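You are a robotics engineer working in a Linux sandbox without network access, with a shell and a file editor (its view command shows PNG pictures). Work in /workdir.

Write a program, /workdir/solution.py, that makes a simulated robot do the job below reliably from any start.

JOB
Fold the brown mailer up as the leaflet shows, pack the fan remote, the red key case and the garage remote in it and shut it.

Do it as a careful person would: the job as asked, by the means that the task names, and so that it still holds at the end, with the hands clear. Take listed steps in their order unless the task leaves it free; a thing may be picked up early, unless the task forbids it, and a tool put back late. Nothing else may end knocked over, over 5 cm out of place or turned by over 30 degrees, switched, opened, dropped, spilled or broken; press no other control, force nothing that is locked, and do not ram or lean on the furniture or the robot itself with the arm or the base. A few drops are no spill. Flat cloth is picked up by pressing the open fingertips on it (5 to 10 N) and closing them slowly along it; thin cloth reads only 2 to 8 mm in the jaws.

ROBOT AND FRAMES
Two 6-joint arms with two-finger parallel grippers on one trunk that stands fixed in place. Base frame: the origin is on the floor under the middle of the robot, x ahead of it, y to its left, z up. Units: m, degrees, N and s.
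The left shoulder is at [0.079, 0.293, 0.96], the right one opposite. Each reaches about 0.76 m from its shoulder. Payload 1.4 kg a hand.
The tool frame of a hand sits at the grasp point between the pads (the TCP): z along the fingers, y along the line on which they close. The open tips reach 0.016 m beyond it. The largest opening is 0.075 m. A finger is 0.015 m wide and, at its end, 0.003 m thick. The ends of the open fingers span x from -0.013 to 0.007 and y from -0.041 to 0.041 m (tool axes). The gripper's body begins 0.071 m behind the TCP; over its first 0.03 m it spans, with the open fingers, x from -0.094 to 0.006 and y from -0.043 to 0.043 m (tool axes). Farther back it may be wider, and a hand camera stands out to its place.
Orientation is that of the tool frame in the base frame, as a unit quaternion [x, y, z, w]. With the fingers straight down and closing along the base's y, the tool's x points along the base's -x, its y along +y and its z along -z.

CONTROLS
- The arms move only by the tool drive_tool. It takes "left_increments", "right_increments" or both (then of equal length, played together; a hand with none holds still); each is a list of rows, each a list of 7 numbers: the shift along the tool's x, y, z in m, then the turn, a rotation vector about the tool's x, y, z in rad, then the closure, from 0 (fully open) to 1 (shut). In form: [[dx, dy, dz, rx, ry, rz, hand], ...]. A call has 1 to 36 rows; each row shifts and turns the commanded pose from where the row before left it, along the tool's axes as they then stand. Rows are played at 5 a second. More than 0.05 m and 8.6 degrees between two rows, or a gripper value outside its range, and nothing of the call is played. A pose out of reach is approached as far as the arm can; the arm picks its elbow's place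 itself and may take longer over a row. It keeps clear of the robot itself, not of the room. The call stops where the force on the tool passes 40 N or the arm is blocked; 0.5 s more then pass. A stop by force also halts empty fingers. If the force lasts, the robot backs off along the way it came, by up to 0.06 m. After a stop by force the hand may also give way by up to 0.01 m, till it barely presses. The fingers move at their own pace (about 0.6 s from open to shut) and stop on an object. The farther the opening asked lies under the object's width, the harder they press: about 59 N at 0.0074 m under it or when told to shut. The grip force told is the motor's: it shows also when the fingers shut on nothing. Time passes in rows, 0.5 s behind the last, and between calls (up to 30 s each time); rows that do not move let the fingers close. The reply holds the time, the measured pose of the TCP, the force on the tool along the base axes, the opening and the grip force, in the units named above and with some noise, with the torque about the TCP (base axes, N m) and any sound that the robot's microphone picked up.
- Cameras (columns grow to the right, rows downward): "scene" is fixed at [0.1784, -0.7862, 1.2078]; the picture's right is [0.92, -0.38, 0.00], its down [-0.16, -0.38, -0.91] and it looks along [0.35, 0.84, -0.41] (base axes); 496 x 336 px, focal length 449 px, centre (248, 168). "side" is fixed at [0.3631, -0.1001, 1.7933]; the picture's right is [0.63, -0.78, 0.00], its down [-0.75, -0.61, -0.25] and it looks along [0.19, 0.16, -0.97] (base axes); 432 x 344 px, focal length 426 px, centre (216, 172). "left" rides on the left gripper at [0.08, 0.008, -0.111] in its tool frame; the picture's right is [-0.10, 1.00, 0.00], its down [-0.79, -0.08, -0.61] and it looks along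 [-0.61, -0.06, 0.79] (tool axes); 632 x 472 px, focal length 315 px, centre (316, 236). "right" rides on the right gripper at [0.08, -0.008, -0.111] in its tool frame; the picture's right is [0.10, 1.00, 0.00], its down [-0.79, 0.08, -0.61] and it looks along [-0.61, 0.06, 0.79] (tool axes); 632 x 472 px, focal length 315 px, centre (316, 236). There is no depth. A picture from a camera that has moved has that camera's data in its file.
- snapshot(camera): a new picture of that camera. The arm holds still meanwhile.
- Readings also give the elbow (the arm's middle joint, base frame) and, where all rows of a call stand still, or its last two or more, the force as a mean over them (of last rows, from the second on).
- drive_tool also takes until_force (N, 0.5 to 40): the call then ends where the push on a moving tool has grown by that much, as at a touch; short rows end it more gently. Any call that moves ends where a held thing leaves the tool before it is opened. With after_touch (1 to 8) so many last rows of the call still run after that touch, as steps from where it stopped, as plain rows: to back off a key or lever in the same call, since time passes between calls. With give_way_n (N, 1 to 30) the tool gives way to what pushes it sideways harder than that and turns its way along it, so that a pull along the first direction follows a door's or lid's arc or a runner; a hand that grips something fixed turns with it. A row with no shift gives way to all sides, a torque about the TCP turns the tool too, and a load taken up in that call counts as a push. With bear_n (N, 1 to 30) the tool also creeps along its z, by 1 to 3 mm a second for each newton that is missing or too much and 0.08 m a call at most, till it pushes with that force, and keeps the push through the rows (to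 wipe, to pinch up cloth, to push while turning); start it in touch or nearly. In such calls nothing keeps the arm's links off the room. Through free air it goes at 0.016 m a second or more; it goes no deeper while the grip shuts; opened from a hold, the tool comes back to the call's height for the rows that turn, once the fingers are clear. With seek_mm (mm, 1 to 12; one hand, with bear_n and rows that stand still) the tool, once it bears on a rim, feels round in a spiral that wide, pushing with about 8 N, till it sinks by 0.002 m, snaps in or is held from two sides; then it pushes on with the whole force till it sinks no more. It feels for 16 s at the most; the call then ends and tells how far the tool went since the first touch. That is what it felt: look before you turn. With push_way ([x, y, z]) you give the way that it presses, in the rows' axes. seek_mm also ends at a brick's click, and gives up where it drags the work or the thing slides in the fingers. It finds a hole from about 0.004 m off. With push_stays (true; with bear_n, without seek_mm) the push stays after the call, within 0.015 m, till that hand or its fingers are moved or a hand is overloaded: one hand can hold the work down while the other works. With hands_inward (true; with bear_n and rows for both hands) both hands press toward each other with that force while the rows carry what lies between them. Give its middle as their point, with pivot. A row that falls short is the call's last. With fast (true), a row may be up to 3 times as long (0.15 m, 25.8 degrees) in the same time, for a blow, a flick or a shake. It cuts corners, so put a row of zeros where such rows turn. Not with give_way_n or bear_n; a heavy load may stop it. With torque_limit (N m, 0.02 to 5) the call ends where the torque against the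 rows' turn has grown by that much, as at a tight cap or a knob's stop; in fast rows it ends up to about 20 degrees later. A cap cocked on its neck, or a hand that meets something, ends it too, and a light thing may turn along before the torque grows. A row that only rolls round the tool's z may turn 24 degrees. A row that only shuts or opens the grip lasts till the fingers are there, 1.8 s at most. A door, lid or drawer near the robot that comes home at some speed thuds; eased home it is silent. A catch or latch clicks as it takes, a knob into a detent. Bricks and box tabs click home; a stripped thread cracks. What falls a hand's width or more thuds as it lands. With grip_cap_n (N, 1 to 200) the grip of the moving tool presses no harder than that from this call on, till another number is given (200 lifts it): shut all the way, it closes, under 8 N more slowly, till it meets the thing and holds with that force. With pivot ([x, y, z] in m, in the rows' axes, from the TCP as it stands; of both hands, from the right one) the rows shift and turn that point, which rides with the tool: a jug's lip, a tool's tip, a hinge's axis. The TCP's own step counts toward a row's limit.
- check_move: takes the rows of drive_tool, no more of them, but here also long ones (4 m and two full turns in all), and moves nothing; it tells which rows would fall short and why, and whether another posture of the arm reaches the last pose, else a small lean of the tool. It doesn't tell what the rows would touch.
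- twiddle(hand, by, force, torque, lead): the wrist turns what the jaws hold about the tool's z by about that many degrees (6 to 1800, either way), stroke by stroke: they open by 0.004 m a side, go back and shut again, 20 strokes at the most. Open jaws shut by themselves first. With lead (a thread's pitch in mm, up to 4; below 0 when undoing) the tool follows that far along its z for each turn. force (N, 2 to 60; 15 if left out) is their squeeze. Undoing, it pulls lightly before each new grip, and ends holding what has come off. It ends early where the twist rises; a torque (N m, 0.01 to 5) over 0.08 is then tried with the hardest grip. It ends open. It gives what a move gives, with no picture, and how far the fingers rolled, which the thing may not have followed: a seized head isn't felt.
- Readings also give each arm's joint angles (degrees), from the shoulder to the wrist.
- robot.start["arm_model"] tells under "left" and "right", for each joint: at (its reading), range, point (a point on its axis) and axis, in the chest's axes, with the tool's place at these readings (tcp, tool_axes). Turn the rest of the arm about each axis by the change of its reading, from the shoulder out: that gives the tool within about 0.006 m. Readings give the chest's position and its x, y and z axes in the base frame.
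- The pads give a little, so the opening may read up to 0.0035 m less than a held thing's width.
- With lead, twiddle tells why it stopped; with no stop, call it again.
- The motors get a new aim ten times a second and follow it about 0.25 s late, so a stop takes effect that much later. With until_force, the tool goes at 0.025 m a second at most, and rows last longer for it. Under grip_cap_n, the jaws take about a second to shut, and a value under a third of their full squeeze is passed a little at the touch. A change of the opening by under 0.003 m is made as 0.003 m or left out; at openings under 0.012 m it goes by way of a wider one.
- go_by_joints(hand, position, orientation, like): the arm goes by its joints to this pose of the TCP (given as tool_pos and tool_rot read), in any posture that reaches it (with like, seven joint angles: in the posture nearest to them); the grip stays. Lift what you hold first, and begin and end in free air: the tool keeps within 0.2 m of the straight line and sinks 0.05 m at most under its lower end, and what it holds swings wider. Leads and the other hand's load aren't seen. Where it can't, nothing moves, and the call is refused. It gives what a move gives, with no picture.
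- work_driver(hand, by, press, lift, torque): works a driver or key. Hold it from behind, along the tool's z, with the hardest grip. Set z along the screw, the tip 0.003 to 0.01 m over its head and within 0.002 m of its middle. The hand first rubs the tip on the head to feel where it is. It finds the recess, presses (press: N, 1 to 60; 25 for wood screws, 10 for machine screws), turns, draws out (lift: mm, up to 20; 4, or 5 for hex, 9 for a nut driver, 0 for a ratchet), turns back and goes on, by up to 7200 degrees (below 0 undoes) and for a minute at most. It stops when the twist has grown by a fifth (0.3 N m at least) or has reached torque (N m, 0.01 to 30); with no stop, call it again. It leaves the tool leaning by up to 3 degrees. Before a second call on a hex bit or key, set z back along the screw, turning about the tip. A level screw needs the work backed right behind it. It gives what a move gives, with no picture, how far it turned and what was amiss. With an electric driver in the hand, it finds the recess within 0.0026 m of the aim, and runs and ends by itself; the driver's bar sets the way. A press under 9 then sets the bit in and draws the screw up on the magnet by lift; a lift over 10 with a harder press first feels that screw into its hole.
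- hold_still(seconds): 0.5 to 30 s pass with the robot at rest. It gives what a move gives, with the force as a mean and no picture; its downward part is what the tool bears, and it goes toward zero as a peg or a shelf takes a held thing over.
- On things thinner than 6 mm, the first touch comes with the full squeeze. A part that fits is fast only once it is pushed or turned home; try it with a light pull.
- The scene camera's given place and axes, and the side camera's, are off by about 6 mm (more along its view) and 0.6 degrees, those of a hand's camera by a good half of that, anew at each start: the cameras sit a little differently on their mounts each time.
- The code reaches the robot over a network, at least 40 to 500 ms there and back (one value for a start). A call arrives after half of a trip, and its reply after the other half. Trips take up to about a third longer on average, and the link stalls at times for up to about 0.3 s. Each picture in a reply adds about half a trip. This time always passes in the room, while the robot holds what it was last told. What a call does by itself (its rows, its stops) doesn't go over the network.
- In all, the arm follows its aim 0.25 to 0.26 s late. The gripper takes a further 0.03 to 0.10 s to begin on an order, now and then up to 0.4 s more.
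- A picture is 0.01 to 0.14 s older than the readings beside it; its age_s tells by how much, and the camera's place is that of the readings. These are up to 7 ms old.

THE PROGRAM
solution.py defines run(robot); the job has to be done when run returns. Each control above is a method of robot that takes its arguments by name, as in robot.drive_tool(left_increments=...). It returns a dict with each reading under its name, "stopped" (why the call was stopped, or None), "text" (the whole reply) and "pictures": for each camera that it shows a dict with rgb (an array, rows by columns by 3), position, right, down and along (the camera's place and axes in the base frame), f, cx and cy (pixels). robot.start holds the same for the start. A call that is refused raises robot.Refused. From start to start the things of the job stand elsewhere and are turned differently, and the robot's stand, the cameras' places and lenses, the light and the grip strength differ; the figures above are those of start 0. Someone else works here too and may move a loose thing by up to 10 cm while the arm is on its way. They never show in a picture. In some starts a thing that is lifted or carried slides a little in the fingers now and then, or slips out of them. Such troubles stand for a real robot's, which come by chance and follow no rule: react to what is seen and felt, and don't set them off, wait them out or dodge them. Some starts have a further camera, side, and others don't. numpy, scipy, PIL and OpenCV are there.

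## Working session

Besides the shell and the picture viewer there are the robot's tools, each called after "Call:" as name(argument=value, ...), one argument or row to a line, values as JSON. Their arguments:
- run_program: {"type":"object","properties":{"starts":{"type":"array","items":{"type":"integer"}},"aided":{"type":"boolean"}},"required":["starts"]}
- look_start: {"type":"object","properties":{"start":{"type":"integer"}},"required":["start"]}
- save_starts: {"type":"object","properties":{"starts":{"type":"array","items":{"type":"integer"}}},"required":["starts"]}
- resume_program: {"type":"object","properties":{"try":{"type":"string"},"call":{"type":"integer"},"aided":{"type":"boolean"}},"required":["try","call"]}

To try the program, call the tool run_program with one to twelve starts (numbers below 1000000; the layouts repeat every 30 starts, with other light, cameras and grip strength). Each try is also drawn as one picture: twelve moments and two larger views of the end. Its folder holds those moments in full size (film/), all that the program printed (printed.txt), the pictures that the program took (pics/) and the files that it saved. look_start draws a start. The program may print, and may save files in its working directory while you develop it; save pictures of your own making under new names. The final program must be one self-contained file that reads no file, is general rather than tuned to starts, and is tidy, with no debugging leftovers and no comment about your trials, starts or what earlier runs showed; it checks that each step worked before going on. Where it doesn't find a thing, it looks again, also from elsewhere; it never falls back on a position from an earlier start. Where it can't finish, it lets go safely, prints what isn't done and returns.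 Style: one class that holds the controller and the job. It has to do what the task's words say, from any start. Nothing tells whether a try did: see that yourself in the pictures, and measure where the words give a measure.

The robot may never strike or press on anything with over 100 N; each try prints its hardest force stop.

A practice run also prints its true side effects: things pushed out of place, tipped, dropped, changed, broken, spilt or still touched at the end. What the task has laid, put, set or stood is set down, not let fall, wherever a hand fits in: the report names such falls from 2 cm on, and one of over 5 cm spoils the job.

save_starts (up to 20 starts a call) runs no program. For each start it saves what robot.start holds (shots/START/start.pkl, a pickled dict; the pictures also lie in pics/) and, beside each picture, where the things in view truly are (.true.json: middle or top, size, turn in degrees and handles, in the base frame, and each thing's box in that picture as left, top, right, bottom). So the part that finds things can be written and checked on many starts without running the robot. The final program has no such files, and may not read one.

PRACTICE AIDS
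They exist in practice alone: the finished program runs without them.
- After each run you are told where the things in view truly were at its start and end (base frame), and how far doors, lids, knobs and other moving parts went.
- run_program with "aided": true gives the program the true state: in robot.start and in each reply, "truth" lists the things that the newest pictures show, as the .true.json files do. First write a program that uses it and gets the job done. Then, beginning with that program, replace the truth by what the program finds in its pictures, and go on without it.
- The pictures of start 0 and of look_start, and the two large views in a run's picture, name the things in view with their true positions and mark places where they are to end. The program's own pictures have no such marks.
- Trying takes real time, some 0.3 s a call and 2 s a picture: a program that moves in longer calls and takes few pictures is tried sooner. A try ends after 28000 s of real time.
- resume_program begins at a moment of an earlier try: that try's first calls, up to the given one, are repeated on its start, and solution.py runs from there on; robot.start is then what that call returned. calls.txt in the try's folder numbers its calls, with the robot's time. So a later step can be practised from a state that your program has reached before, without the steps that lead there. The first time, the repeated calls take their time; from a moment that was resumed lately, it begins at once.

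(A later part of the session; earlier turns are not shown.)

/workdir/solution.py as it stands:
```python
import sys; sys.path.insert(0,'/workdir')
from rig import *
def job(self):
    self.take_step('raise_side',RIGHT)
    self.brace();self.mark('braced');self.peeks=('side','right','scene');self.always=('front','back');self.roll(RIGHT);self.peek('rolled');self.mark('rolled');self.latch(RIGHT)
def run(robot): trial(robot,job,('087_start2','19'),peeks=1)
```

```bash
cd /workdir && cat core.py
```

```text
"""Fold a roll-end mailer, pack three things in it and shut it.

Lengths are in millimetres and angles in degrees unless a name says otherwise.
The box frame has its origin under the middle of the mailer's floor, x toward
the lid, y to the left and z up. A side is +1 (left) or -1 (right); it names
both a hand and a half of the mailer.
"""
import re
from collections import Counter, namedtuple
from contextlib import suppress
from itertools import islice

import cv2
import numpy as np
from scipy.optimize import least_squares
from scipy.spatial.transform import Rotation

LEFT, RIGHT = 1, -1
SIDES = (LEFT, RIGHT)
HAND = {LEFT: 'left', RIGHT: 'right'}
TABLE = 740.0
CARD = 3.0
OPEN = 75.0
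UP = np.array([0.0, 0.0, 1.0])
TIP = np.array([-3.0, 0.0, 16.0])
TIP_HALF = 5.5
JOINTS = [0, 1, 3, 4, 5, 6]
STRAIGHTEST_ELBOW = 26.0
FRICTION = np.radians([0.3, 0.7, 0.6, 0.35, 0.38, 0.38])
STIFFNESS = np.array([80e3, 80e3, 80e3, 10e3, 10e3, 10e3])

# Balls that hold a hand's body and camera (tool axes), their radii and the wrist's; the robot's platform (middle, half size).
HAND_BALLS = [(-44, 0, -200), (-44, 0, -120), (90, 0, -112)] + [(x, y, -80) for x in (-85, -2) for y in (-41, 41)]
RADII = np.array([30, 30, 22, 12, 12, 12, 12, 53, 50])
PLATFORM = np.array([(-40, 0, 827.5), (200, 433, 27.5)])

# A hand's aim: tool pose, jaw opening, the force it exerts and where (tool axes).
Aim = namedtuple('Aim', 'pose width force point')


def turn(axis, degrees):
    x, y, z = axis
    c, s = np.cos(np.radians(degrees)), np.sin(np.radians(degrees))
    k = 1 - c
    return np.array([[c + x * x * k, x * y * k - z * s, x * z * k + y * s],
                     [y * x * k + z * s, c + y * y * k, y * z * k - x * s],
                     [z * x * k - y * s, z * y * k + x * s, c + z * z * k]])


def rx(degrees):
    return turn((1, 0, 0), degrees)


def ry(degrees):
    return turn((0, 1, 0), degrees)


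def rz(degrees):
    return turn((0, 0, 1), degrees)


def frame(rotation=np.eye(3), position=(0, 0, 0)):
    pose = np.eye(4)
    pose[:3, :3], pose[:3, 3] = rotation, position
    return pose


def inverse(pose):
    return frame(pose[:3, :3].T, -pose[:3, :3].T @ pose[:3, 3])


def apply(pose, points):
    return np.asarray(points, float) @ pose[:3, :3].T + pose[:3, 3]


def rotvec(rotation):
    return Rotation.from_matrix(rotation).as_rotvec()


def spin(vector):
    return Rotation.from_rotvec(vector).as_matrix()


def damped(jacobian, miss):
    return np.linalg.solve(jacobian.T @ jacobian + 10 * np.eye(6), jacobian.T @ miss)


def apart(a, b):
    return np.linalg.norm(a[:3, 3] - b[:3, 3]), np.degrees(np.linalg.norm(rotvec(a[:3, :3].T @ b[:3, :3])))


def facing(heading, tilt=0.0, toward=None):
    """A hand whose back looks along `heading`, its fingers tilted from straight down toward `toward`."""
    toward = heading if toward is None else toward
    return rz(toward) @ ry(-tilt) @ rz(heading - toward) @ np.diag([-1.0, 1.0, -1.0])


def aim_in(ground, position, rotation, width=0.0, force=(0, 0, 0), finger=0, point=None):
    """An aim given in the frame `ground`: the tip of one finger (or the middle between both) at `position`."""
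    if point is None:
        point = TIP + [TIP_HALF * np.clip(-5 * rotation[2, 0], -1, 1), finger * (width / 2 + 1.5), 0]
    point = np.asarray(point, float)
    return Aim(ground @ frame(rotation, np.asarray(position, float) - rotation @ point), width,
               ground[:3, :3] @ np.asarray(force, float), point)


def raised(aim, by):
    return aim._replace(pose=frame(position=by * UP) @ aim.pose, force=np.zeros(3))


def backed(aim, by):
    return aim._replace(pose=aim.pose @ frame(position=(0, 0, -by)), force=np.zeros(3))


def between(a, b, t):
    """The aim part way from a to b; the working point goes in a straight line."""
    rotation = a.pose[:3, :3] @ spin(t * rotvec(a.pose[:3, :3].T @ b.pose[:3, :3]))
    point = a.point + t * (b.point - a.point)
    start, end = apply(a.pose, a.point), apply(b.pose, b.point)
    return Aim(frame(rotation, start + t * (end - start) - rotation @ point),
               a.width + t * (b.width - a.width), a.force + t * (b.force - a.force), point)


def cut_pattern():
    """Each panel of the flat blank: (parent, point on its crease, crease axis, outline)."""
    def whole(half):
        return half + [(x, -y) for x, y in half[::-1] if y]

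    panels = {
        'floor': (None, None, None, whole([(-59, 93.2), (59, 93.2)])),
        'front': ('floor', (-59, 0), (0, 1, 0), whole([(-112.5, 0), (-115.3, 6.7), (-122, 9.5), (-122, 90), (-59, 90)])),
        'back': ('floor', (59, 0), (0, -1, 0), whole([(59, 90), (122, 90)])),
        'lid': ('back', (122, 0), (0, -1, 0), whole([(122, 82), (236.5, 82)])),
        'flap': ('lid', (236.5, 0), (0, -1, 0), whole([(236.5, 76.5), (273, 76.5), (283, 74), (290.5, 67), (293.3, 57)])),
    }
    ear = [(63, 90), (63, 143.5), (105, 143.5), (118.5, 119), (120, 90)]
    tab = [(41, 223.3), (40, 227.3), (22, 227.3), (21, 223.3)]
    halves = {
        'front ear': ('front', 90, [(-x, y) for x, y in ear]),
        'back ear': ('back', 90, ear),
        'outer': ('floor', 93.2, [(-60.5, 93.2), (-60.5, 156.3), (60.5, 156.3), (60.5, 93.2)]),
        'top': ('outer', 156.3, [(-56.5, 156.3), (-56, 163.2), (56, 163.2), (56.5, 156.3)]),
        'inner': ('top', 163.2, [(56, 163.2), (53.5, 223.3)] + tab + [(-x, y) for x, y in tab[::-1]]
                  + [(-53.5, 223.3), (-56, 163.2)]),
        'wing': ('lid', 82, [(125, 82), (129.5, 95), (141, 110), (156, 124), (172.5, 135), (211, 135), (230, 82)]),
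    }
    for side in SIDES:
        for name, (parent, crease, outline) in halves.items():
            panels[name, side] = ((parent, side) if parent in halves else parent, (0, side * crease), (side, 0, 0),
                                  [(x, side * y) for x, y in outline])
    return panels


PANELS = cut_pattern()


def folded(angles):
    """For each panel, the move from where it lies in the flat blank to where it is at these crease angles."""
    poses = {'floor': np.eye(4)}
    for name, (parent, point, axis, _) in PANELS.items():
        if parent is not None:
            rotation, point = turn(axis, angles.get(name, 0.0)), np.array([*point, CARD / 2])
            poses[name] = poses[parent] @ frame(rotation, point - rotation @ point)
    return poses


class Core:
    def __init__(self, robot):
        self.robot, self.reading = robot, robot.start
        self.chain = {side: self.read_chain(robot.start, side) for side in SIDES}
        self.offset = {side: np.zeros(6) for side in SIDES}
        self.mount = {side: np.eye(4) for side in SIDES}
        self.box = np.eye(4)
        self.angles = {name: 0.0 for name in PANELS if name != 'floor'}
        self.command, self.joints, self.lead, self.aim = {}, {}, {}, {}
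        self.clicks = 0
        for side in SIDES:
            self.take_over(side)

    # ---- the arms -------------------------------------------------------------------------------

    @staticmethod
    def read_chain(start, side):
        model, chest = start['arm_model'][HAND[side]], np.array(start['chest position'])
        axes = np.array(model['axis'])[JOINTS]
        limits = np.array(model['range'], float)[JOINTS] + (0.5, -0.5)
        limits[2, 0] = STRAIGHTEST_ELBOW
        return dict(at=np.radians(model['at'])[JOINTS], range=np.radians(limits),
                    points=1000 * (np.array(model['point'])[JOINTS] + chest),
                    axes=axes / np.linalg.norm(axes, axis=1)[:, None],
                    tool=frame(Rotation.from_matrix(np.array(model['tool_axes']).T).as_matrix(),
                               1000 * (np.array(model['tcp']) + chest)))

    def forward(self, side, joints):
        """The tool pose and the joints' points and axes of the arm as it is drawn."""
        chain, rotation, shift, points, axes = self.chain[side], np.eye(3), np.zeros(3), [], []
        for point, axis, angle in zip(chain['points'], chain['axes'], np.degrees(joints - chain['at'])):
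            points.append(rotation @ point + shift)
            axes.append(rotation @ axis)
            step = turn(axis, angle)
            shift, rotation = shift + rotation @ (point - step @ point), rotation @ step
        return frame(rotation, shift) @ chain['tool'], np.array(points), np.array(axes)

    def solve(self, side, pose, joints, low=-np.inf, high=np.inf):
        """Joint angles near `joints` for a tool pose, and by how much they miss it. At a joint's end the hand leans."""
        for _ in range(40):
            tool, points, axes = self.forward(side, joints)
            miss = np.r_[pose[:3, 3] - tool[:3, 3], 70 * rotvec(pose[:3, :3] @ tool[:3, :3].T)]
            jacobian = np.r_[np.cross(axes, tool[:3, 3] - points).T, 70 * axes.T]
            step = damped(jacobian, miss)
            step = damped(jacobian * np.where(step > 0, joints < high, joints > low), miss)
            joints = np.clip(joints + step * 0.4 / max(0.4, np.abs(step).max()), low, high)
            if np.abs(step).max() < 1e-4:
                break
        return joints, np.linalg.norm(miss)

    def read_pose(self, side):
        return frame(Rotation.from_quat(self.reading[HAND[side] + '_tool_rot']).as_matrix(),
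                     1000 * np.array(self.reading[HAND[side] + '_tool_pos']))

    def read_joints(self, side):
        rough = np.radians(self.reading[HAND[side] + '_joint angles'])[JOINTS]
        return self.solve(side, self.read_pose(side), rough)[0]

    def read_width(self, side):
        return 1000 * self.reading[HAND[side] + '_grip_width']

    def true_pose(self, side, joints=None):
        """Where the tool really is when the joints read so."""
        joints = self.read_joints(side) if joints is None else joints
        return self.mount[side] @ self.forward(side, joints + self.offset[side])[0]

    def joints_for(self, side, pose, near):
        limits = self.chain[side]['range'].T + self.offset[side]
        joints, miss = self.solve(side, inverse(self.mount[side]) @ pose, near + self.offset[side], *limits)
        return joints - self.offset[side], miss

    def take_over(self, side):
        """Go on from where the hand stands."""
        self.command[side], self.joints[side], self.lead[side] = self.read_pose(side), self.read_joints(side), np.zeros(6)
        self.aim[side] = Aim(self.true_pose(side), min(OPEN, self.read_width(side)), np.zeros(3), TIP)

    def at(self, *place, **details):
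        return aim_in(self.box, *place, **details)

    def where(self, side, point=None):
        """The hand's working point in the box frame."""
        return apply(inverse(self.box) @ self.true_pose(side), self.aim[side].point if point is None else point)

    def sample(self, paths, step, swing):
        """Cut the hands' lists of aims into equally many short steps."""
        steps = {side: [self.aim[side]] for side in paths}
        for index in range(max(map(len, paths.values()))):
            legs = {side: (steps[side][-1], path[min(index, len(path) - 1)]) for side, path in paths.items()}
            count = 1
            for a, b in legs.values():
                distance, angle = apart(a.pose, b.pose)
                count = max(count, int(np.ceil(max(distance / step, angle / swing, np.linalg.norm(a.force - b.force) / 3))))
            for side, leg in legs.items():
                steps[side] += [between(*leg, (i + 1) / count) for i in range(count)]
        return {side: path[1:] for side, path in steps.items()}

    def rows_to(self, side, joints, width, count=1):
        """The rows that bring the commanded pose to these joint angles."""
        goal = self.forward(side, joints)[0]
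        start, rows = Aim(self.command[side], 0, 0, np.zeros(3)), []
        for i in range(count):
            pose = between(start, start._replace(pose=goal), (i + 1) / count).pose
            change = inverse(self.command[side]) @ pose
            rows.append([float(v) for v in (*change[:3, 3] / 1000, *rotvec(change[:3, :3]), np.clip(1 - width / OPEN, 0, 1))])
            self.command[side] = pose
        return rows

    def move(self, paths, step=25.0, swing=6.5, **options):
        """Lead the hands through their aims. Letting go of something does not end the move."""
        steps = self.sample({side: path if isinstance(path, list) else [path] for side, path in paths.items()}, step, swing)
        for _ in range(6):
            rows, owners = self.plan(steps)
            played = self.drive(rows, **options)
            if played == len(owners):
                return
            if 'left the tool' not in self.reading['stopped']:
                break
            steps = {side: aims[owners[played]:] for side, aims in steps.items()}
        raise RuntimeError(self.reading['stopped'])

    def travel(self, paths, **options):
        """Move briskly through free air."""
        self.move(paths, 45.0, 8.3, **options)

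    def wait(self, seconds):
        self.reading = self.robot.hold_still(seconds=seconds)

    def balls(self, side, joints):
        """The middles of the balls that hold a hand and its wrist, and their gap to the robot's platform."""
        tool, points, _ = self.forward(side, joints)
        middles = np.r_[apply(tool, HAND_BALLS), points[3:5]]
        return middles, (np.linalg.norm(np.maximum(np.abs(middles - PLATFORM[0]) - PLATFORM[1], 0), axis=1) - RADII).min()

    def within_reach(self, side, aims, obstacle=None):
        """Whether a hand can take these aims clear of its joints' ends, the robot's platform and the obstacle's points."""
        joints, limits = np.radians([-30 * side, 80, 70, -60, 0, 0]), self.chain[side]['range']
        for aim in aims:
            joints, miss = self.joints_for(side, aim.pose, joints)
            middles, gap = self.balls(side, joints)
            if miss > 0.5 or gap < 18 or np.minimum(joints - limits[:, 0], limits[:, 1] - joints).min() < np.radians(2):
                return False
            middles = apply(aim.pose @ inverse(self.forward(side, joints)[0]), middles)
            if obstacle is not None and (np.linalg.norm(middles[:, None] - obstacle, axis=2).min(1) - RADII).min() < 8:
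                return False
        return True

    def goal_for(self, side, aim):
        """The joint angles to command for an aim, given the joints' friction and give.

        Near the robot's platform the hand is stood up a little, about its working point.
        """
        pivot = frame(position=apply(aim.pose, aim.point))
        for lean in range(30):
            joints, miss = self.joints_for(side, pivot @ frame(ry(lean)) @ inverse(pivot) @ aim.pose, self.joints[side])
            lead = np.clip(self.lead[side] + 6 * (joints - self.joints[side]), -FRICTION, FRICTION)
            tool, points, axes = self.forward(side, joints + self.offset[side])
            torque = np.cross(axes, apply(tool, aim.point) - points) @ aim.force
            goal = np.clip(joints + lead + torque / STIFFNESS, *self.chain[side]['range'].T)
            if self.balls(side, goal)[1] > 13:
                break
        self.note_miss(side, joints, miss, lean)
        self.joints[side], self.lead[side], self.aim[side] = joints, lead, aim
        return goal

    def plan(self, steps):
        """The rows for these aims, and each row's aim."""
        rows, owners = {side: [] for side in steps}, []
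        for index, aims in enumerate(zip(*steps.values())):
            goals = {side: self.goal_for(side, aim) for side, aim in zip(steps, aims)}
            self.note_step(goals)
            gaps = [apart(self.command[side], self.forward(side, goal)[0]) for side, goal in goals.items()]
            count = int(max(max(distance / 49, angle / 8.5) for distance, angle in gaps)) + 1
            for side, goal in goals.items():
                rows[side] += self.rows_to(side, goal, self.aim[side].width, count)
            owners += [index] * count
        return rows, owners

    def note_miss(self, side, joints, miss, lean):
        pass

    def note_step(self, goals):
        pass

    def drive(self, rows, **options):
        """Play rows and tell how many of them went through."""
        total = max(map(len, rows.values()))
        for first in range(0, total, 36):
            try:
                self.reading = self.robot.drive_tool(
                    **{HAND[side] + '_increments': part[first:first + 36] for side, part in rows.items()}, **options)
            except self.robot.Refused as refusal:
                self.relax(rows)
                raise RuntimeError(f'a move was refused: {refusal}')
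            self.clicks += self.reading['text'].count('click')
            if self.reading['stopped']:
                for side in rows:
                    self.take_over(side)
                row = re.search(r'row (\d+)', self.reading['stopped'])
                return min(total - 1, first + int(row.group(1)) - 1) if row else first
            if any('out of reach' in key for key in self.reading):
                self.relax(rows)
                raise RuntimeError('a pose was out of reach')
        return total

    def relax(self, sides):
        """Command the poses in which these hands stand."""
        for side in sides:
            hand = HAND[side]
            with suppress(self.robot.Refused):
                self.reading = self.robot.go_by_joints(hand=hand, position=self.reading[hand + '_tool_pos'],
                                                       orientation=self.reading[hand + '_tool_rot'], like=self.reading[hand + '_joint angles'])
            self.take_over(side)

    def settle(self, side, tolerance=1.5):
        """Nudge a free hand until it reads where it is meant to be."""
        for _ in range(3):
            if apart(self.true_pose(side), self.aim[side].pose)[0] < tolerance:
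                return
            error = self.joints[side] - self.read_joints(side)
            lead = self.lead[side] + error
            lead = np.where(np.sign(error) * lead > FRICTION, lead, FRICTION * np.sign(error))
            self.lead[side] = np.clip(np.where(np.abs(error) > np.radians(0.1), lead, self.lead[side]), -3 * FRICTION, 3 * FRICTION)
            goal = np.clip(self.joints[side] + self.lead[side], *self.chain[side]['range'].T)
            self.drive({side: self.rows_to(side, goal, self.aim[side].width, 2)})

    def lag(self, side, way):
        """How far the working point stays behind its aim along `way` (box frame), and the force that this takes up."""
        aim, way = self.aim[side], self.box[:3, :3] @ way
        tool, points, axes = self.forward(side, self.joints[side] + self.offset[side])
        levers = np.cross(axes, apply(tool, aim.point) - points) @ way
        behind = (apply(aim.pose, aim.point) - apply(self.true_pose(side), aim.point)) @ way
        return behind, behind / np.sum(levers ** 2 / STIFFNESS)
```

```bash
cd /workdir && cat prep.py; cat build.py
```

```text
from see import *

WORKPLACE = frame(position=(390, 0, TABLE))
# Where the left hand goes to look, in the workplace's frame: x, y, z, heading, tilt, lean. The right hand mirrors it.
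VIEWPOINTS = [(-70, 230, 170, -45, 10, 0), (-110, 160, 190, -30, 45, 35), (-110, 110, 130, 30, 25, -35),
              (-110, 230, 75, 30, -15, -35), (30, 160, 75, -30, -15, 0), (-40, 180, 75, -115, -15, 35),
              (110, 110, 75, -115, 25, 0), (-40, 160, 75, -90, 45, -35), (-40, 230, 75, -90, 45, 35),
              (110, 230, 75, -60, 45, 35)]
LOOKOUTS = [(-50, 250, 190, 0, 0, 0), (20, 170, 190, 35, 0, 0), (-20, 380, 170, -30, 10, 0)]
# How far an arm may be off: its joints' zeros, its camera's place and axes, its foot's place and lean.
ARM_SPREAD = np.array([2.3] * 6 + [3.0] * 3 + [0.35] * 3 + [15.0] * 3 + [1.0] * 2)
PACKING_TILTS = (30, 22, 37)
ALL_TILTS = (30, 20, 40, 10, 50, 58, 0, -10)
SLANTS = ((0, 0), (0, 10), (0, -10), (12, 10), (-12, -10), (12, -10), (-12, 10))


def footprint(pose, outlines):
    """The cells of the table's grid that these outlines cover."""
    cells = np.zeros(GRID.shape[:2], np.uint8)
    for outline in outlines:
        corners = apply(pose, np.c_[outline, np.zeros(len(outline))])
        cv2.fillPoly(cells, [np.rint((corners - GRID[0, 0])[:, 1::-1] / CELL).astype(np.int32)], 1)
    return cells > 0


def oblong(x0, x1, y0, y1):
    return [(x0, y0), (x1, y0), (x1, y1), (x0, y1)]


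def clearance(cells):
    return CELL * cv2.distanceTransform(cells.astype(np.uint8), cv2.DIST_L2, 5)


class Prep(Eyes):
    # ---- getting to know the arms and the table -------------------------------------------------

    def go_to_look(self, x, y, z, heading, tilt, lean):
        with suppress(RuntimeError):
            self.travel({side: aim_in(WORKPLACE, (x, side * y, z), rz(side * heading) @ rx(side * lean) @ facing(0, tilt), OPEN, point=TIP)
                         for side in SIDES})

    def sight(self, view, radius):
        """Where a camera truly is, from how it sees the flat blank, and the covariance of that; None if it does not."""
        images, flat = [colours(view, 'mailer')], panel_poses(self.box, {})
        start = inverse(search(BLANK, [view], images, flat, self.box[:3, 3], radius, range(-8, 9, 2), 9)[0]) @ view.pose
        spread = [10, 10, 15, 1, 1, 1] if view.joints is None else [30, 30, 30, 5, 5, 5]
        x, covariance, found = fit(BLANK, [view], images, lambda x: [inverse(start @ nudge(x)) @ flat], spread,
                                   (28, 20, 14, 9, 6, 5, 5))
        self.tell(f'sight {found:.0f} {x}')
        return (start @ nudge(x), covariance) if found > 45 else None

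    def fit_arm(self, side, sightings):
        """Set an arm's errors so that they explain where its camera was."""
        foot = frame(position=self.chain[side]['points'][0])
        noise = np.diag([1.2] * 3 + [0.25] * 3) ** 2
        weights = [np.linalg.inv(np.linalg.cholesky(2 * covariance + noise)) for _, _, covariance in sightings]

        def misses(x):
            errors = x * ARM_SPREAD
            self.offset[side], self.lens[HAND[side]] = np.radians(errors[:6]), nudge(errors[6:12])
            self.mount[side] = foot @ nudge(np.r_[errors[12:], 0]) @ inverse(foot)
            gaps = [inverse(pose) @ self.true_pose(side, joints) @ self.holder[side] @ self.lens[HAND[side]]
                    for joints, pose, _ in sightings]
            return np.concatenate([x] + [weight @ np.r_[gap[:3, 3], np.degrees(rotvec(gap[:3, :3]))]
                                         for weight, gap in zip(weights, gaps)])

        result = misses(least_squares(misses, np.zeros(len(ARM_SPREAD)), loss='soft_l1', f_scale=2.0).x)
        self.aim[side] = self.aim[side]._replace(pose=self.true_pose(side, self.joints[side]))
        return np.sqrt(np.mean(result[len(ARM_SPREAD):] ** 2))

    def calibrate(self):
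        """Find the blank, then correct all cameras and both arms on it. Returns the pictures, or None if it failed."""
        self.go_to_look(*VIEWPOINTS[0])
        views = [self.view(camera) for camera in self.fixed]
        self.box = self.find('mailer', views[-1:], frame(position=(430, 0, TABLE)), 280)[0]
        for camera, view in zip(self.fixed, views):
            sighting = self.sight(view, 45)
            if sighting is None:
                return None
            self.lens[camera] = self.lens[camera] @ inverse(view.pose) @ sighting[0]
        sightings, misfit, views = {side: [] for side in SIDES}, {}, []
        for index, viewpoint in enumerate(VIEWPOINTS):
            if index:
                self.go_to_look(*viewpoint)
            for side in SIDES:
                view = self.view(HAND[side])
                sighting = self.sight(view, 54 if len(sightings[side]) < 3 else 27)
                if sighting is not None:
                    views.append(view._replace(pose=sighting[0]))
                    sightings[side].append((view.joints, *sighting))
                    misfit[side] = self.fit_arm(side, sightings[side])
        self.tell(f'misfit {misfit}')
        return views if all(len(sightings[side]) >= 7 and misfit[side] < 1.6 for side in SIDES) else None

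    def survey(self):
        """Calibrate, map the table and find the things."""
        for camera, picture in self.robot.start['pictures'].items():
            self.balance(camera, picture['rgb'])
        for _ in range(3):
            earlier = self.calibrate()
            self.go_to_look(*LOOKOUTS[0])
            views = [self.view(camera) for camera in self.lens]
            if earlier and offset_between(self.box, self.find('mailer', views, self.box, 120)[0])[0] < 3:
                break
        else:
            raise RuntimeError('the mailer could not be made out')
        earlier += [self.view(camera, self.robot.start['pictures'][camera]) for camera in self.fixed]
        tints = [pixels(colours(view, 'mailer'), project(view, apply(inverse(view.pose), GRID))) for view in views + earlier]
        bare = np.any([(tint[..., 1] > 0.6) & (tint[..., 2] > -0.5) for tint in tints], 0)
        bare = cv2.morphologyEx(bare.astype(np.uint8), cv2.MORPH_OPEN, np.ones((4, 4)))
        _, parts, sizes, _ = cv2.connectedComponentsWithStats(bare)
        self.bare = (bare > 0) & (sizes[parts, cv2.CC_STAT_AREA] > 600)
        self.table = cv2.fillConvexPoly(np.zeros_like(bare), cv2.convexHull(cv2.findNonZero(self.bare.astype(np.uint8))), 1) > 0
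        self.open_table = clearance(clearance(clearance(~(self.bare | self.covered(self.box, []))) < 35) >= 35) > 10
        for name in THINGS:
            self.seek(name, views + earlier[-len(self.fixed):])
        self.bare |= self.table & (clearance(~self.covered(self.box, THINGS)) < 16)

    def seek(self, name, views=()):
        """Search the whole table for a thing, from one lookout after another."""
        views = list(views)
        for index, lookout in enumerate(LOOKOUTS):
            if index or not views:
                self.go_to_look(*lookout)
                views += [self.view(camera) for camera in self.lens]
            pose, found = self.find(name, views, frame(position=(480, 0, TABLE)), 500)
            self.tell(f'seek {name} {pose[:2, 3]} {found:.0f}')
            if found > (13 - 3.5 * index) * len(views):
                self.things[name] = pose
                return
        raise RuntimeError(f'the {name} was not found')

    def covered(self, box, names):
        """The cells under the mailer, were it at `box`, and under these things."""
        cells = np.zeros(GRID.shape[:2], bool)
        for pose, (_, _, _, outline) in zip(panel_poses(box, self.angles), PANELS.values()):
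            cells |= footprint(pose, [outline])
        for name in names:
            length, width = THINGS[name]
            cells |= footprint(self.things[name], [oblong(-length / 2, length / 2, -width / 2, width / 2)])
        return cells

    # ---- moving the things ----------------------------------------------------------------------

    def mailer_rim(self):
        return placed(panel_poses(self.box, self.angles), BLANK.panel, BLANK.points)

    def grips(self, name, tilts, slants=((0, 0),)):
        """The ways to take a thing that are within reach, the plainest first: (hand, thing's pose, hand's axes on it)."""
        pose, obstacle = self.things[name], self.mailer_rim()
        near = LEFT if pose[1, 3] > self.box[1, 3] else RIGHT
        for skew, lean in slants:
            for side in (near, -near):
                ends = sorted((pose, pose @ frame(rz(180))), key=lambda end: abs(heading_of(end) + 25 * side))
                for end in ends:
                    for tilt in tilts:
                        hand = rz(skew) @ rx(lean) @ facing(0, tilt)
                        if self.within_reach(side, self.way_to(end, hand), obstacle):
                            yield side, end, hand

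    @staticmethod
    def way_to(pose, hand, width=68.0):
        """The aims by which a hand comes to a thing at this pose."""
        grip = aim_in(pose, (0, 0, 5 + 14 * abs(hand[2, 1])), hand, width)
        return [raised(backed(grip, 30), 35), backed(grip, 30), grip]

    def locate(self, name):
        """Look for a thing where it was last, and then everywhere."""
        self.things[name], found = self.find(name, self.views_of(self.things[name][:3, 3]), self.things[name], 120)
        self.tell(f'locate {name} {self.things[name][:2, 3]} {found:.0f}', name)
        if found < 22:
            self.seek(name)

    def pick(self, name, side, pose, hand):
        """Go to a thing, look whether it still lies there, and lift it a little."""
        way = self.way_to(pose, hand)
        self.travel({side: [raised(way[0], 45), way[0]]}, grip_cap_n=200)
        self.things[name], found = self.find(name, self.views_of(pose[:3, 3]), pose, 120)
        distance, angle = offset_between(pose, self.things[name])
        angle = (angle + 90) % 180 - 90
        self.tell(f'hover {name} {found:.0f} {distance:.1f} {angle:.1f}', name)
        if found < 22 or distance > 12 or abs(angle) > 12:
            raise RuntimeError(f'the {name} is not where it was')
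        way = self.way_to(frame(pose[:3, :3] @ rz(angle), self.things[name][:3, 3]), hand)
        self.move({side: way[1:]}, step=12)
        self.settle(side)
        self.move({side: [way[2]._replace(width=0)] * 6}, grip_cap_n=25)
        if abs(self.read_width(side) - THINGS[name][1]) > 6:
            raise RuntimeError(f'the fingers missed the {name}')
        self.taken_from[side] = self.aim[side]
        self.carry(side, [raised(self.aim[side], 26)], 12)

    def carry(self, side, aims, step=25.0):
        """Move what a hand holds, as long as it holds it."""
        for aim in aims:
            self.move({side: aim}, step)
            if self.read_width(side) < 30:
                self.taken_from.pop(side)
                raise RuntimeError('a thing slipped out of the fingers')

    def set_down(self, side, aim):
        """Lower what the hand holds to the aim, let go and back off."""
        self.carry(side, [raised(aim, 18)], 12)
        self.settle(side)
        opened = aim._replace(width=self.read_width(side) + 7)
        self.move({side: [aim, aim._replace(force=-3 * UP)]}, step=5)
        self.move({side: [opened] * 3})
        self.taken_from.pop(side)
        self.move({side: [backed(opened, 25), raised(backed(opened, 40), 70)]}, step=10)

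    def spots(self, name, side, blocked):
        """Free places for a thing that suit this hand, the handiest first."""
        foot = self.chain[side]['points'][0]
        others = self.covered(self.box, [other for other in self.things if other != name])
        room = clearance((clearance(self.bare) > 8) & ~blocked & (clearance(~others) > 15))
        places = GRID[::2, ::2][room[::2, ::2] > 28]
        costs = np.abs(np.linalg.norm((places - foot)[:, :2], axis=1) - 420) + 0.4 * np.linalg.norm(places - self.things[name][:3, 3], axis=1)
        for place in places[np.argsort(costs)]:
            outward = np.degrees(np.arctan2(*(place - foot)[1::-1]))
            for swing in (0, 30, -30):
                pose = frame(rz(outward + swing), place)
                if on_map(room, apply(pose, [(-26, 0, 0), (26, 0, 0)])).min() > 28:
                    yield pose
                    break

    def put_aside(self, name):
        """Move a thing to a free place, if possible one from which it can be packed."""
        blocked = self.room_needed() < 14
        for side, pose, hand in islice(self.grips(name, ALL_TILTS, SLANTS), 6):
            spots = [spot for spot in islice(self.spots(name, side, blocked), 0, 240, 6) if self.within_reach(side, self.way_to(spot, hand))]
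            if spots:
                break
        else:
            raise RuntimeError(f'there is no way to move the {name}')
        spot = next((spot for spot in spots if self.within_reach(side, self.way_to(spot, facing(0, PACKING_TILTS[0])))), spots[0])
        self.tell(f'aside {name} {HAND[side]} {pose[:2, 3]} {heading_of(pose):.0f} -> {spot[:2, 3]} {heading_of(spot):.0f}')
        self.pick(name, side, pose, hand)
        aim = self.way_to(spot, hand, 0)[2]
        self.carry(side, [raised(aim, 26)])
        self.set_down(side, aim)
        self.things[name] = spot

    def park(self):
        """Bring both hands up and out of the way, to where they see the mailer."""
        with suppress(RuntimeError):
            self.travel({side: [raised(self.aim[side], max(0, 130 - self.where(side)[2])),
                                aim_in(WORKPLACE, (-60, side * 230, 170), facing(-45 * side, 10), OPEN)] for side in SIDES}, grip_cap_n=200)

    def retreat(self):
        """After a mishap: put back what a hand carries, let go of the card and back off."""
        for side in SIDES:
            self.take_over(side)
            with suppress(RuntimeError):
                if side in self.taken_from:
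                    here, back = self.aim[side]._replace(width=0), self.taken_from[side]
                    height = max(26, here.pose[2, 3] - back.pose[2, 3], 85 * (np.abs(self.where(side)[:2]).max() < 130))
                    self.carry(side, [raised(here, back.pose[2, 3] + height - here.pose[2, 3]), raised(back, height)])
                    self.set_down(side, back)
            with suppress(RuntimeError):
                opened = self.aim[side]._replace(width=min(OPEN, self.read_width(side) + 16))
                self.move({side: [opened] * 3 + [backed(opened, 35 * (self.where(side)[2] < 100))]}, step=12)

    # ---- bringing the blank to where the hands can fold it --------------------------------------

    def choose_site(self):
        """Square in front of the robot: the floor on the table, the lid clear of what stands behind it.

        The front wall's edge lies well on the table or well beyond it, so that a finger can get at it.
        """
        strip, x = np.abs(GRID[0, :, 1] + 15) < 70, GRID[:, 0, 0]
        edge = x[self.table[:, strip].all(1).argmax()]
        far = x[((self.bare[:, strip].mean(1) < 0.7) & (x > 600)).argmax()]
        best = min(range(386, 428, 2), key=lambda middle: abs(middle - 398) + 9 * max(0, edge + 62 - middle)
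                   + 3 * max(0, middle + 293 - far) + 2 * max(0, 24 - abs(middle - 129 - edge)))
        self.tell(f'edge {edge} far {far} best {best}')
        return frame(position=(best, -15, TABLE))

    def room_needed(self):
        """Each cell's distance from where the mailer will pass on the way to its site and the fingers will work."""
        angle = heading_of(self.box)
        way = [frame(rz(angle), position) for position in np.linspace(self.box[:3, 3], self.site[:3, 3], 12)]
        way += [self.site @ frame(rz(turned)) for turned in np.linspace(angle, 0, 25)]
        fingers = [oblong(-55, 35, -280, 280), oblong(70, 175, -230, 0), oblong(-175, 0, -140, 0)]
        if ('outer', LEFT) in self.locked:
            fingers = [oblong(-120, 110, -150, 150)]
        return clearance(~np.any([footprint(self.site, fingers)] + [self.covered(box, []) for box in way], 0))

    def in_the_way(self):
        room = self.room_needed()
        return [name for name, (length, width) in THINGS.items() if name not in self.packed
                and room[footprint(self.things[name], [oblong(-length / 2, length / 2, -width / 2, width / 2)])].min(initial=99) < 9]

    def drag(self):
        """Press two fingertips on the blank, slide it to its site and turn it as far as one stroke goes."""
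        turned = np.clip(-1.2 * heading_of(self.box), -50, 50)
        middle = apply(self.box, (25, 0, 0))
        stops = [self.box, frame(self.box[:3, :3], self.site[:3, 3])]
        stops += [stops[1] @ frame(rz(angle)) for angle in np.linspace(0, turned, 2 + int(abs(turned) / 10))[1:]]
        paths = {}
        for side in SIDES:
            spot = apply(inverse(self.box), middle + rz(-turned / 2) @ (0, side * 125, 2))
            if self.angles['back'] > 8:
                spot = np.array([10, side * 135, 2])
            points = [apply(stop, spot) for stop in stops]

            def aim(point, force=(0, 0, 0)):
                reach = point - self.chain[side]['points'][0]
                tilt = np.interp(np.linalg.norm(reach[:2]), [400, 620], [15, 42])
                return aim_in(np.eye(4), point, facing(np.degrees(np.arctan2(reach[1], reach[0])), tilt), 0, force)

            paths[side] = [raised(aim(points[0]), 90), raised(aim(points[0]), 20), aim(points[0]), aim(points[0], -7 * UP)]
                force = 4.5 * (b - a) / max(4, np.linalg.norm(b - a)) - 7 * UP
                paths[side] += [aim(a + 0.1 * (b - a), force), aim(b, force)]
            paths[side] += [paths[side][-1], aim(points[-1]), raised(aim(points[-1]), 50)]
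        self.travel({side: path[:2] for side, path in paths.items()}, grip_cap_n=200)
        self.confirm()
        self.move({side: path[2:] for side, path in paths.items()}, step=9)
        self.box = stops[1] @ frame(rz(0.6 * turned))
"merge core+see+prep+job into one self-contained file: build.py [out]"
import re,sys,ast
def parts(f):
    s=open('/workdir/'+f).read();s=re.sub(r'^from (core|see|prep) import \*\n+','',s,flags=re.M)
    i=s.index('\nclass ');j=s.index('\n',i+1);return s[:i].strip('\n'),s[j+1:].rstrip('\n')
heads,bodies=zip(*map(parts,('core.py','see.py','prep.py','job.py')))
init=[];rest=[]
for b in bodies:
    m=re.match(r'    def __init__\(self, robot\):\n((?:        .*\n)+)\n',b)
    if m: init+=[l for l in m.group(1).split('\n') if l and 'super()' not in l];b=b[m.end():]
    rest.append(b)
body='\n\n'.join(rest)+'\n'
body=re.sub(r'    def note_\w+\(.*\n        pass\n\n','',body)
body=re.sub(r'^ +self\.(tell|peek|note_\w+)\(.*\n','',body,flags=re.M)
out='\n\n\n'.join(heads)+'\n\n\nclass MailerPacker:\n    """Leads both arms by sight and touch through the steps of the leaflet."""\n\n    def __init__(self, robot):\n'+'\n'.join(init)+'\n\n'+body+'\n\ndef run(robot):\n    MailerPacker(robot).perform()\n'
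ast.parse(out);assert not re.search(r'\.(tell|peek|hands)\(',out)
open(sys.argv[1] if len(sys.argv)>1 else '/workdir/solution.py','w').write(out);print(len(out.split('\n')),'lines, longest',max(map(len,out.split('\n'))))
```

```bash
cd /workdir && cat see.py
```

```text
from core import *

# A picture with its camera's pose; `tint` holds log red/green and blue/green over the table's, and log brightness.
View = namedtuple('View', 'pose f centre tint joints')
# Flat panels of one thickness: a millimetre map of which lies where, and points along their rims.
Shape = namedtuple('Shape', 'thickness labels panel points normals')
# The rim points that a camera sees: where, the picture's direction across them, and whether a panel lies beyond.
Contour = namedtuple('Contour', 'panel points across backed')


def label_at(labels, points):
    cells = np.clip(points[..., :2] + 300.5, 0, 599).astype(int)
    return labels[cells[..., 0], cells[..., 1]]


def shape(outlines, thickness, spacing):
    labels, rim = np.full((600, 600), -1, np.int8), []
    for index, outline in enumerate(outlines):
        corners = np.array(outline, float)
        cv2.fillPoly(labels, [np.rint(corners[:, ::-1] + 300).astype(np.int32)], index)
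        sense = np.sign(cv2.contourArea(corners.astype(np.float32), True))
        for a, b in zip(corners, np.roll(corners, -1, 0)):
            length = np.linalg.norm(b - a)
            count = int(length / spacing + 0.4)
            rim += [(index, *(a + (b - a) * (i + 0.5) / count), thickness / 2, *(sense * (b - a)[::-1] * (1, -1) / length), 0)
                    for i in range(count)]
    rim = np.array(rim)
    rim = rim[label_at(labels, rim[:, 1:4] + 1.5 * rim[:, 4:]) <= rim[:, 0]]
    return Shape(thickness, labels, rim[:, 0].astype(int), rim[:, 1:4], rim[:, 4:])


def slab(length, width, corner=6.0):
    x, y = length / 2, width / 2
    quarter = [(x, y - corner), (x - corner, y)]
    half = quarter + [(-a, b) for a, b in quarter[::-1]]
    return shape([half + [(a, -b) for a, b in half[::-1]]], 17.0, 5.0)


BLANK = shape([panel[3] for panel in PANELS.values()], CARD, 8.0)
SAGGING = ('front', 'back', ('outer', LEFT), ('outer', RIGHT))
THINGS = {'red key case': (82, 42), 'fan remote': (88, 40), 'garage remote': (72, 40)}
CELL = 5
GRID = np.dstack([*np.meshgrid(np.arange(100, 900, CELL), np.arange(-600, 600, CELL), indexing='ij'),
                  np.full((160, 240), TABLE)])
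SHAPES = {'mailer': BLANK, **{name: slab(*size) for name, size in THINGS.items()}}


def ramp(values, low, high):
    return np.clip((values - low) / (high - low), 0, 1)


def colours(view, name):
    """For each pixel: how much it looks like this thing, how much like what the thing lies on, and its brightness."""
    red, blue, light = np.moveaxis(view.tint, 2, 0)
    warmth, purple = ramp(2.53 * red - 1.62 * blue, 0.2, 0.8), 0.54 * red + 0.84 * blue
    foreign, dark = ramp(purple, 0.04, 0.12), ramp(light, -0.7, -1.2)
    if name == 'mailer':
        own, ground = warmth * ramp(red, 0.8, 0.6) * ramp(purple, 0.2, 0.1), (1 - warmth) * (1 - foreign) * (1 - dark)
    elif name == 'red key case':
        own, ground = ramp(purple, 0.08, 0.22) * ramp(red, 0.2, 0.35), ramp(purple, 0.16, 0.06) * (1 - dark)
    else:
        if name == 'fan remote':
            foreign = ramp(purple + 0.15 * np.maximum(light, 0), 0.04, 0.11)
            own = foreign * ramp(light, -0.6, -0.2)
        else:
            own = np.maximum(dark, foreign * ramp(light, 0.1, -0.2))
        own, ground = own * ramp(red, 0.4, 0.25), (1 - foreign) * (1 - dark)
    return np.dstack([own, ground, light]).astype(np.float32)


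def project(view, points):
    return view.centre + view.f * points[..., :2] / np.maximum(points[..., 2:], 1)


def pixels(image, places):
    return cv2.remap(image, places.astype(np.float32), None, cv2.INTER_LINEAR)


def placed(poses, panel, points):
    return np.einsum('nij,nj->ni', poses[panel, :3, :3], points) + poses[panel, :3, 3]


def nearest_panel(body, poses, rays):
    """Which panel each of a camera's rays meets first, or -1."""
    eyes = -np.einsum('pji,pj->pi', poses[:, :3, :3], poses[:, :3, 3])
    ways = rays @ poses[:, :3, :3]
    depth = (body.thickness / 2 - eyes[:, 2:]) / (ways[..., 2] + 1e-9)
    hit = (label_at(body.labels, eyes[:, None] + depth[..., None] * ways) == np.arange(len(poses))[:, None]) & (depth > 0)
    return np.where(hit.any(0), np.where(hit, depth, np.inf).argmin(0), -1)


def contour(body, poses):
    """The rim of a body whose panels have these poses in a camera's frame."""
    points, axes = placed(poses, body.panel, body.points), poses[body.panel, :3, :3]
    outward = np.einsum('nij,nj->ni', axes, body.normals)
    across = np.cross(points, np.cross(axes[:, :, 2], outward))
    across *= np.sign(np.sum(across * outward, 1))[:, None] / (np.linalg.norm(across, axis=1)[:, None] + 1e-9)
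    inside, outside = np.split(nearest_panel(body, poses, np.r_[points - 2 * across, points + 2 * across]), 2)
    seen = (inside == body.panel) & (outside != body.panel) & (points[:, 2] > 60)
    bent = np.sum(axes[:, :, 2] * poses[outside, :3, 2], 1) < 0.97
    lift = np.sum((points - poses[outside, :3, 3]) * poses[outside, :3, 2], 1) - body.thickness / 2
    seen &= (outside < 0) | bent | (np.abs(lift) > 6)
    rim = body.points + np.outer(np.sign(np.sum(across * axes[:, :, 2], 1)), (0, 0, body.thickness / 2))
    across = across[seen, :2]
    return Contour(body.panel[seen], rim[seen], across / np.linalg.norm(across, axis=1)[:, None], outside[seen] >= 0)


def evidence(image, rim, places, reach):
    """How much the picture looks like the rim at these places, judged `reach` pixels to either side of them."""
    step = reach[:, None] * rim.across
    (own, ground, light), (beyond, ground_beyond, light_beyond) = (
        np.moveaxis(pixels(image, places + sign * step), 2, 0) for sign in (-1, 1))
    shade = beyond * np.tanh(np.abs(light - light_beyond) / 0.25)
    edge = np.where(rim.backed, 0.9 * shade - 0.2 * beyond - 0.5 * ground_beyond,
                    0.5 + 0.5 * ground_beyond + 0.6 * shade - beyond)
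    return own * edge - ground


def score(body, views, images, poses, reach, shifts=np.zeros((1, 3))):
    """The evidence for a body with these panel poses, for each of the shifts; `reach` in millimetres."""
    total = np.zeros(len(shifts))
    for view, image in zip(views, images):
        local = inverse(view.pose) @ poses
        rim = contour(body, local)
        if len(rim.panel):
            points = placed(local, rim.panel, rim.points)
            places = project(view, points + (shifts @ view.pose[:3, :3])[:, None])
            total += evidence(image, rim, places, np.maximum(1.3, reach * view.f / points[:, 2])).sum(1)
    return total


def on_map(cells, points):
    index = np.clip(np.rint((points - GRID[0, 0])[..., :2] / CELL).astype(int), 0, np.array(cells.shape) - 1)
    return cells[index[..., 0], index[..., 1]]


def search(body, views, images, poses, centre, radius, turns, step, allowed=None):
    """The best of the body's places on a grid, as a move in the table's plane; `turns` are about `centre`."""
    line = step * np.arange(-(radius // step), radius // step + 1)
    shifts = np.array([(x, y, 0) for x in line for y in line])
    if allowed is not None:
        shifts = shifts[on_map(allowed, centre + shifts) | ~shifts.any(1)]
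    moves = [frame(position=centre) @ frame(rz(angle)) @ frame(position=-centre) for angle in turns]
    scores = np.array([score(body, views, images, move @ poses, 0.8 * step, shifts) for move in moves])
    best = np.unravel_index(scores.argmax(), scores.shape)
    return frame(position=shifts[best[1]]) @ moves[best[0]], scores[best]


def fit(body, views, images, model, spread, reaches, start=None):
    """Draw a body's rims onto the pictures' edges.

    `model` gives, for deviations of the given spread, the panels' poses in each camera's frame.
    Returns the deviations, their covariance, and how much of the rim was found less what speaks against it.
    """
    x = np.zeros(len(spread)) if start is None else start
    for reach in reaches:
        poses, nudged = model(x), [model(x + 0.01 * unit) for unit in np.eye(len(x))]
        normal, gradient, found = np.diag(1 / np.square(spread)), -x / np.square(spread), 0.0
        for index, (view, image) in enumerate(zip(views, images)):
            rim = contour(body, poses[index])
            if not len(rim.panel):
                continue
            points = placed(poses[index], rim.panel, rim.points)
            places, scale = project(view, points), view.f / points[:, 2]
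            offsets = np.linspace(-1, 1, 21)[:, None] * np.maximum(3, reach * scale)
            strength = evidence(image, rim, places + offsets[..., None] * rim.across, np.maximum(1.3, 0.2 * reach * scale))
            weights = np.maximum(strength - 0.15, 0) ** 2 * np.hanning(23)[1:-1, None]
            miss = (weights * offsets).sum(0) / (weights.sum(0) + 1e-9) / scale
            trust = np.sqrt(weights.max(0)) / (1 + (3 * miss / reach) ** 2) / 4
            slopes = np.array([np.sum((project(view, placed(other[index], rim.panel, rim.points)) - places) * rim.across, 1)
                               for other in nudged]) / (0.01 * scale)
            normal, gradient = normal + (slopes * trust) @ slopes.T, gradient + (slopes * trust) @ miss
            found += max(0, strength[8:13].max(0).sum())
        x = x + np.linalg.solve(normal, gradient)
    return x, np.linalg.inv(normal), found


def nudge(x):
    """A move by three lengths and a rotation vector in degrees."""
    return frame(spin(np.radians(x[3:6])), x[:3])


def slide(x):
    """A move in the table's plane: x, y and a turn."""
    return frame(rz(x[2]), (x[0], x[1], 0))


def heading_of(pose):
    return np.degrees(np.arctan2(pose[1, 0], pose[0, 0]))


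def camera_pose(picture):
    axes = np.c_[picture['right'], picture['down'], picture['along']]
    return frame(Rotation.from_matrix(axes).as_matrix(), 1000 * np.array(picture['position']))


def panel_poses(box, angles):
    return box @ np.array(list(folded(angles).values()))


def offset_between(a, b):
    """How far b lies from a on the table, and by what angle it is turned."""
    return np.linalg.norm(b[:2, 3] - a[:2, 3]), heading_of(inverse(a) @ b)


class Eyes(Core):
    def __init__(self, robot):
        super().__init__(robot)
        cameras = robot.start['pictures']
        self.fixed = [camera for camera in cameras if camera not in HAND.values()]
        self.holder = {side: inverse(self.read_pose(side)) @ camera_pose(cameras[HAND[side]]) for side in SIDES}
        self.lens = {camera: np.eye(4) for camera in cameras}
        self.casts = {}
        self.things = {}
        self.locked = set()

    # ---- seeing ---------------------------------------------------------------------------------

    def balance(self, camera, rgb):
        """A picture's tint, balanced on the table and the card as this camera has shown them so far."""
        logs = np.log(cv2.GaussianBlur(rgb.astype(np.float32), (0, 0), 0.7) + 8)
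        tint = np.dstack([logs[..., 0] - logs[..., 1], logs[..., 2] - logs[..., 1], logs.mean(2)])
        lit = tint[tint[..., 2] > np.log(80)][::3]
        counts = cv2.GaussianBlur(np.histogram2d(*lit[:, :2].T, bins=120, range=[(-0.6, 0.6)] * 2)[0], (0, 0), 2)
        self.casts[camera] = self.casts.get(camera, 0) + np.sqrt(counts[:-28, 18:] * counts[28:, :-18])
        cast = np.array(np.unravel_index(self.casts[camera].argmax(), self.casts[camera].shape)) / 100 - (0.595, 0.415)
        table = lit[np.linalg.norm(lit[:, :2] - cast, axis=1) < 0.05, 2]
        return (tint - (*cast, np.median(table) if len(table) > 200 else np.log(170))).astype(np.float32)

    def view(self, camera, picture=None):
        picture = picture or self.robot.snapshot(camera=camera)['pictures'][camera]
        pose, joints = camera_pose(picture), None
        for side in SIDES:
            if camera == HAND[side]:
                joints = self.solve(side, pose @ inverse(self.holder[side]), self.read_joints(side))[0]
                pose = self.true_pose(side, joints) @ self.holder[side]
        return View(pose @ self.lens[camera], picture['f'], np.array([picture['cx'], picture['cy']]) - 0.5,
                    self.balance(camera, picture['rgb']), joints)

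    def views_of(self, point):
        """New pictures from the fixed cameras and from each hand that looks toward the point."""
        seen = {side: apply(inverse(self.true_pose(side) @ self.holder[side]), point) for side in SIDES}
        hands = [HAND[side] for side, (x, y, z) in seen.items() if 120 < z < 600 and abs(x) < z and abs(y) < 0.75 * z]
        return [self.view(camera) for camera in self.fixed + hands]

    def find(self, name, views, pose, radius):
        """Where a flat-lying thing is within `radius` of `pose`, and how much of its rim shows there."""
        body, images = SHAPES[name], [colours(view, name) for view in views]
        if name == 'mailer':
            panels, rounds = panel_poses(np.eye(4), {}), [(radius, range(0, 360, 10), 20), (21, range(-6, 7, 2), 7)]
        else:
            panels, rounds = np.eye(4)[None], [(radius, range(0, 180, 20), 9, self.open_table), (12, range(-15, 16, 5), 4)]
        for grid in rounds:
            pose = search(body, views, images, pose @ panels, pose[:3, 3], *grid)[0] @ pose
        x, _, found = fit(body, views, images, lambda x: [inverse(view.pose) @ pose @ slide(x) @ panels for view in views],
                          [20, 20, 10], (12, 8, 6))
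        return pose @ slide(x), found

    def follow(self, views, images, box, expected):
        """How well a mailer near this pose and these crease angles can explain the pictures; its pose; its angles."""
        prior = {**self.angles, **expected}
        spread = {name: 25.0 if expected.get(name, 90) != 90 else 6.0 if name in SAGGING else 3.0
                  for name in prior if name not in self.locked}
        angles = dict(prior)
        for reach, step, width in ((5, 6, 3.0), (3, 3, 1.5)):
            box = search(BLANK, views, images, panel_poses(box, angles), box[:3, 3], 3 * reach, (-step / 2, 0, step / 2), reach)[0] @ box
            for name, sigma in spread.items():
                count = width * sigma // step
                angles[name] = max(np.clip(angles[name] + step * np.arange(-count, count + 1), -3, 135), key=lambda angle: score(
                    BLANK, views, images, panel_poses(box, {**angles, name: angle}), reach) - ((angle - prior[name]) / sigma) ** 2)

        def state(x):
            return box @ slide(x), {**prior, **{name: prior[name] + change for name, change in zip(spread, x[3:])}}

        def model(x):
            poses = panel_poses(*state(x))
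            return [inverse(view.pose) @ poses for view in views]

        x = fit(BLANK, views, images, model, [10, 10, 4, *spread.values()], (8, 6, 5),
                np.r_[0, 0, 0, [angles[name] - prior[name] for name in spread]])[0]
        return score(BLANK, views, images, panel_poses(*state(x)), 3)[0], *state(x)

    def look(self, *guesses):
        """Bring the mailer's pose and angles up to date; each guess names creases that may have changed much."""
        views, guesses = self.views_of(self.box[:3, 3] + 40 * UP), guesses or [{}]
        images = [colours(view, 'mailer') for view in views]
        best = max((self.follow(views, images, self.box, guess) for guess in guesses), key=lambda result: result[0])
        for guess in guesses:
            moved = search(BLANK, views, images, panel_poses(self.box, {**self.angles, **guess}), self.box[:3, 3],
                           120, range(-36, 37, 6), 12)[0] @ self.box
            distance, angle = offset_between(best[1], moved)
            if distance > 15 or abs(angle) > 7:
                other = self.follow(views, images, moved, guess)
                best = other if other[0] > best[0] + 0.2 * abs(best[0]) + 10 else best
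        distance, angle = offset_between(self.box, best[1])
        if distance > 8 or abs(angle) > 3:
            best = max((self.follow(views, images, best[1], guess) for guess in guesses), key=lambda result: result[0])
        _, self.box, self.angles = best
        return best[0]

    def confirm(self):
        """Make sure that the mailer is still where the hands are heading."""
        box, angles = self.box, self.angles
        self.look()
        distance, angle = offset_between(box, self.box)
        self.angles = angles
        if distance > 7 or abs(angle) > 3:
            raise RuntimeError('the mailer was moved')
        self.box = box
```

```bash
cd /workdir && grep -H -E "inbox|held " runs/*/trace.txt runs/*/printed.txt | cut -c1-150 | head -20; ls runs | tail -30 | tr '\n' ' '; nproc; free -g | head -2
```

```text
runs/076_start23/trace.txt:  502 held red key case 30 [-3.1 -1.4] -1
runs/076_start23/trace.txt:  529 held fan remote 26 [-0.7 -0. ] -0
runs/087_start2/trace.txt:  STOP 115 stopped in row 10 (right hand): the held thing left the tool; the commanded pose is now the measured one
runs/088_start2/trace.txt:  STOP 447 stopped in row 36 (right hand): the held thing left the tool; the commanded pose is now the measured one
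runs/092_start2/trace.txt:  STOP 485 stopped in row 6 (right hand): the held thing left the tool; the commanded pose is now the measured one
runs/019_start3/printed.txt:  STOP 29 stopped in row 2 (right hand): the held thing left the tool; the commanded pose is now the measured one
runs/019_start3/printed.txt:  STOP 87 stopped in row 2 (right hand): the held thing left the tool; the commanded pose is now the measured one
runs/031_start3/printed.txt:  [0] held t 239.2 FW88 BW23 | ([0.42, -0.043, 0.742], -1.0, 0)
runs/033_start3/printed.txt:  STOP 213 stopped in row 1 (right hand): the held thing left the tool; the commanded pose is now the measured one
runs/033_start3/printed.txt:  STOP 217 stopped in row 2 (right hand): the held thing left the tool; the commanded pose is now the measured one
runs/037_start3/printed.txt:  STOP 231 stopped in row 14 (right hand): the held thing left the tool; the commanded pose is now the measured one
runs/042_start3/printed.txt:  STOP 237 stopped in row 25 (right hand): the held thing left the tool; the commanded pose is now the measured one
runs/059_start3/printed.txt:  [0] held t 429.1 FW50 BW46 LFE101 LBE91 RFE97 RBE92 RO58 RT1 RI19 | ([0.417, -0.035, 0.741], 1.0, 0)
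runs/066_start3/printed.txt:  [0] held t 498.8 FW87 BW90 LFE100 LBE91 RFE90 RO90 RT89 RI91 | ([0.415, -0.033, 0.741], -1.0, 0)
runs/069_start3/printed.txt:  [0] held t 735.9 FW89 BW89 LID-1 TF49 LO90 LT86 LI95 RT89 RI90 | ([0.417, -0.042, 0.741], -1.0, 0)
runs/070_start3/printed.txt:  [11] held t 799.7 FW90 BW89 LFE90 LO90 LT85 RO90 RT89 RI91 RW89 | ([0.416, -0.042, 0.741], -2.0, 0)
074_start0 074_start13 074_start14 074_start23 075_start0 075_start14 075_start18 075_start23 075_start3 075_start7 076_start23 076_start3 076_start7 077_start3 078_start3 079_start23 080_start23 081_start23 082_start23 083_start23 084_start23 085_start23 086_start23 087_start1 087_start2 088_start2 089_start2 090_start2 091_start2 092_start2 2
               total        used        free      shared  buff/cache   available
Mem:               3           0           3           0           0           3
```

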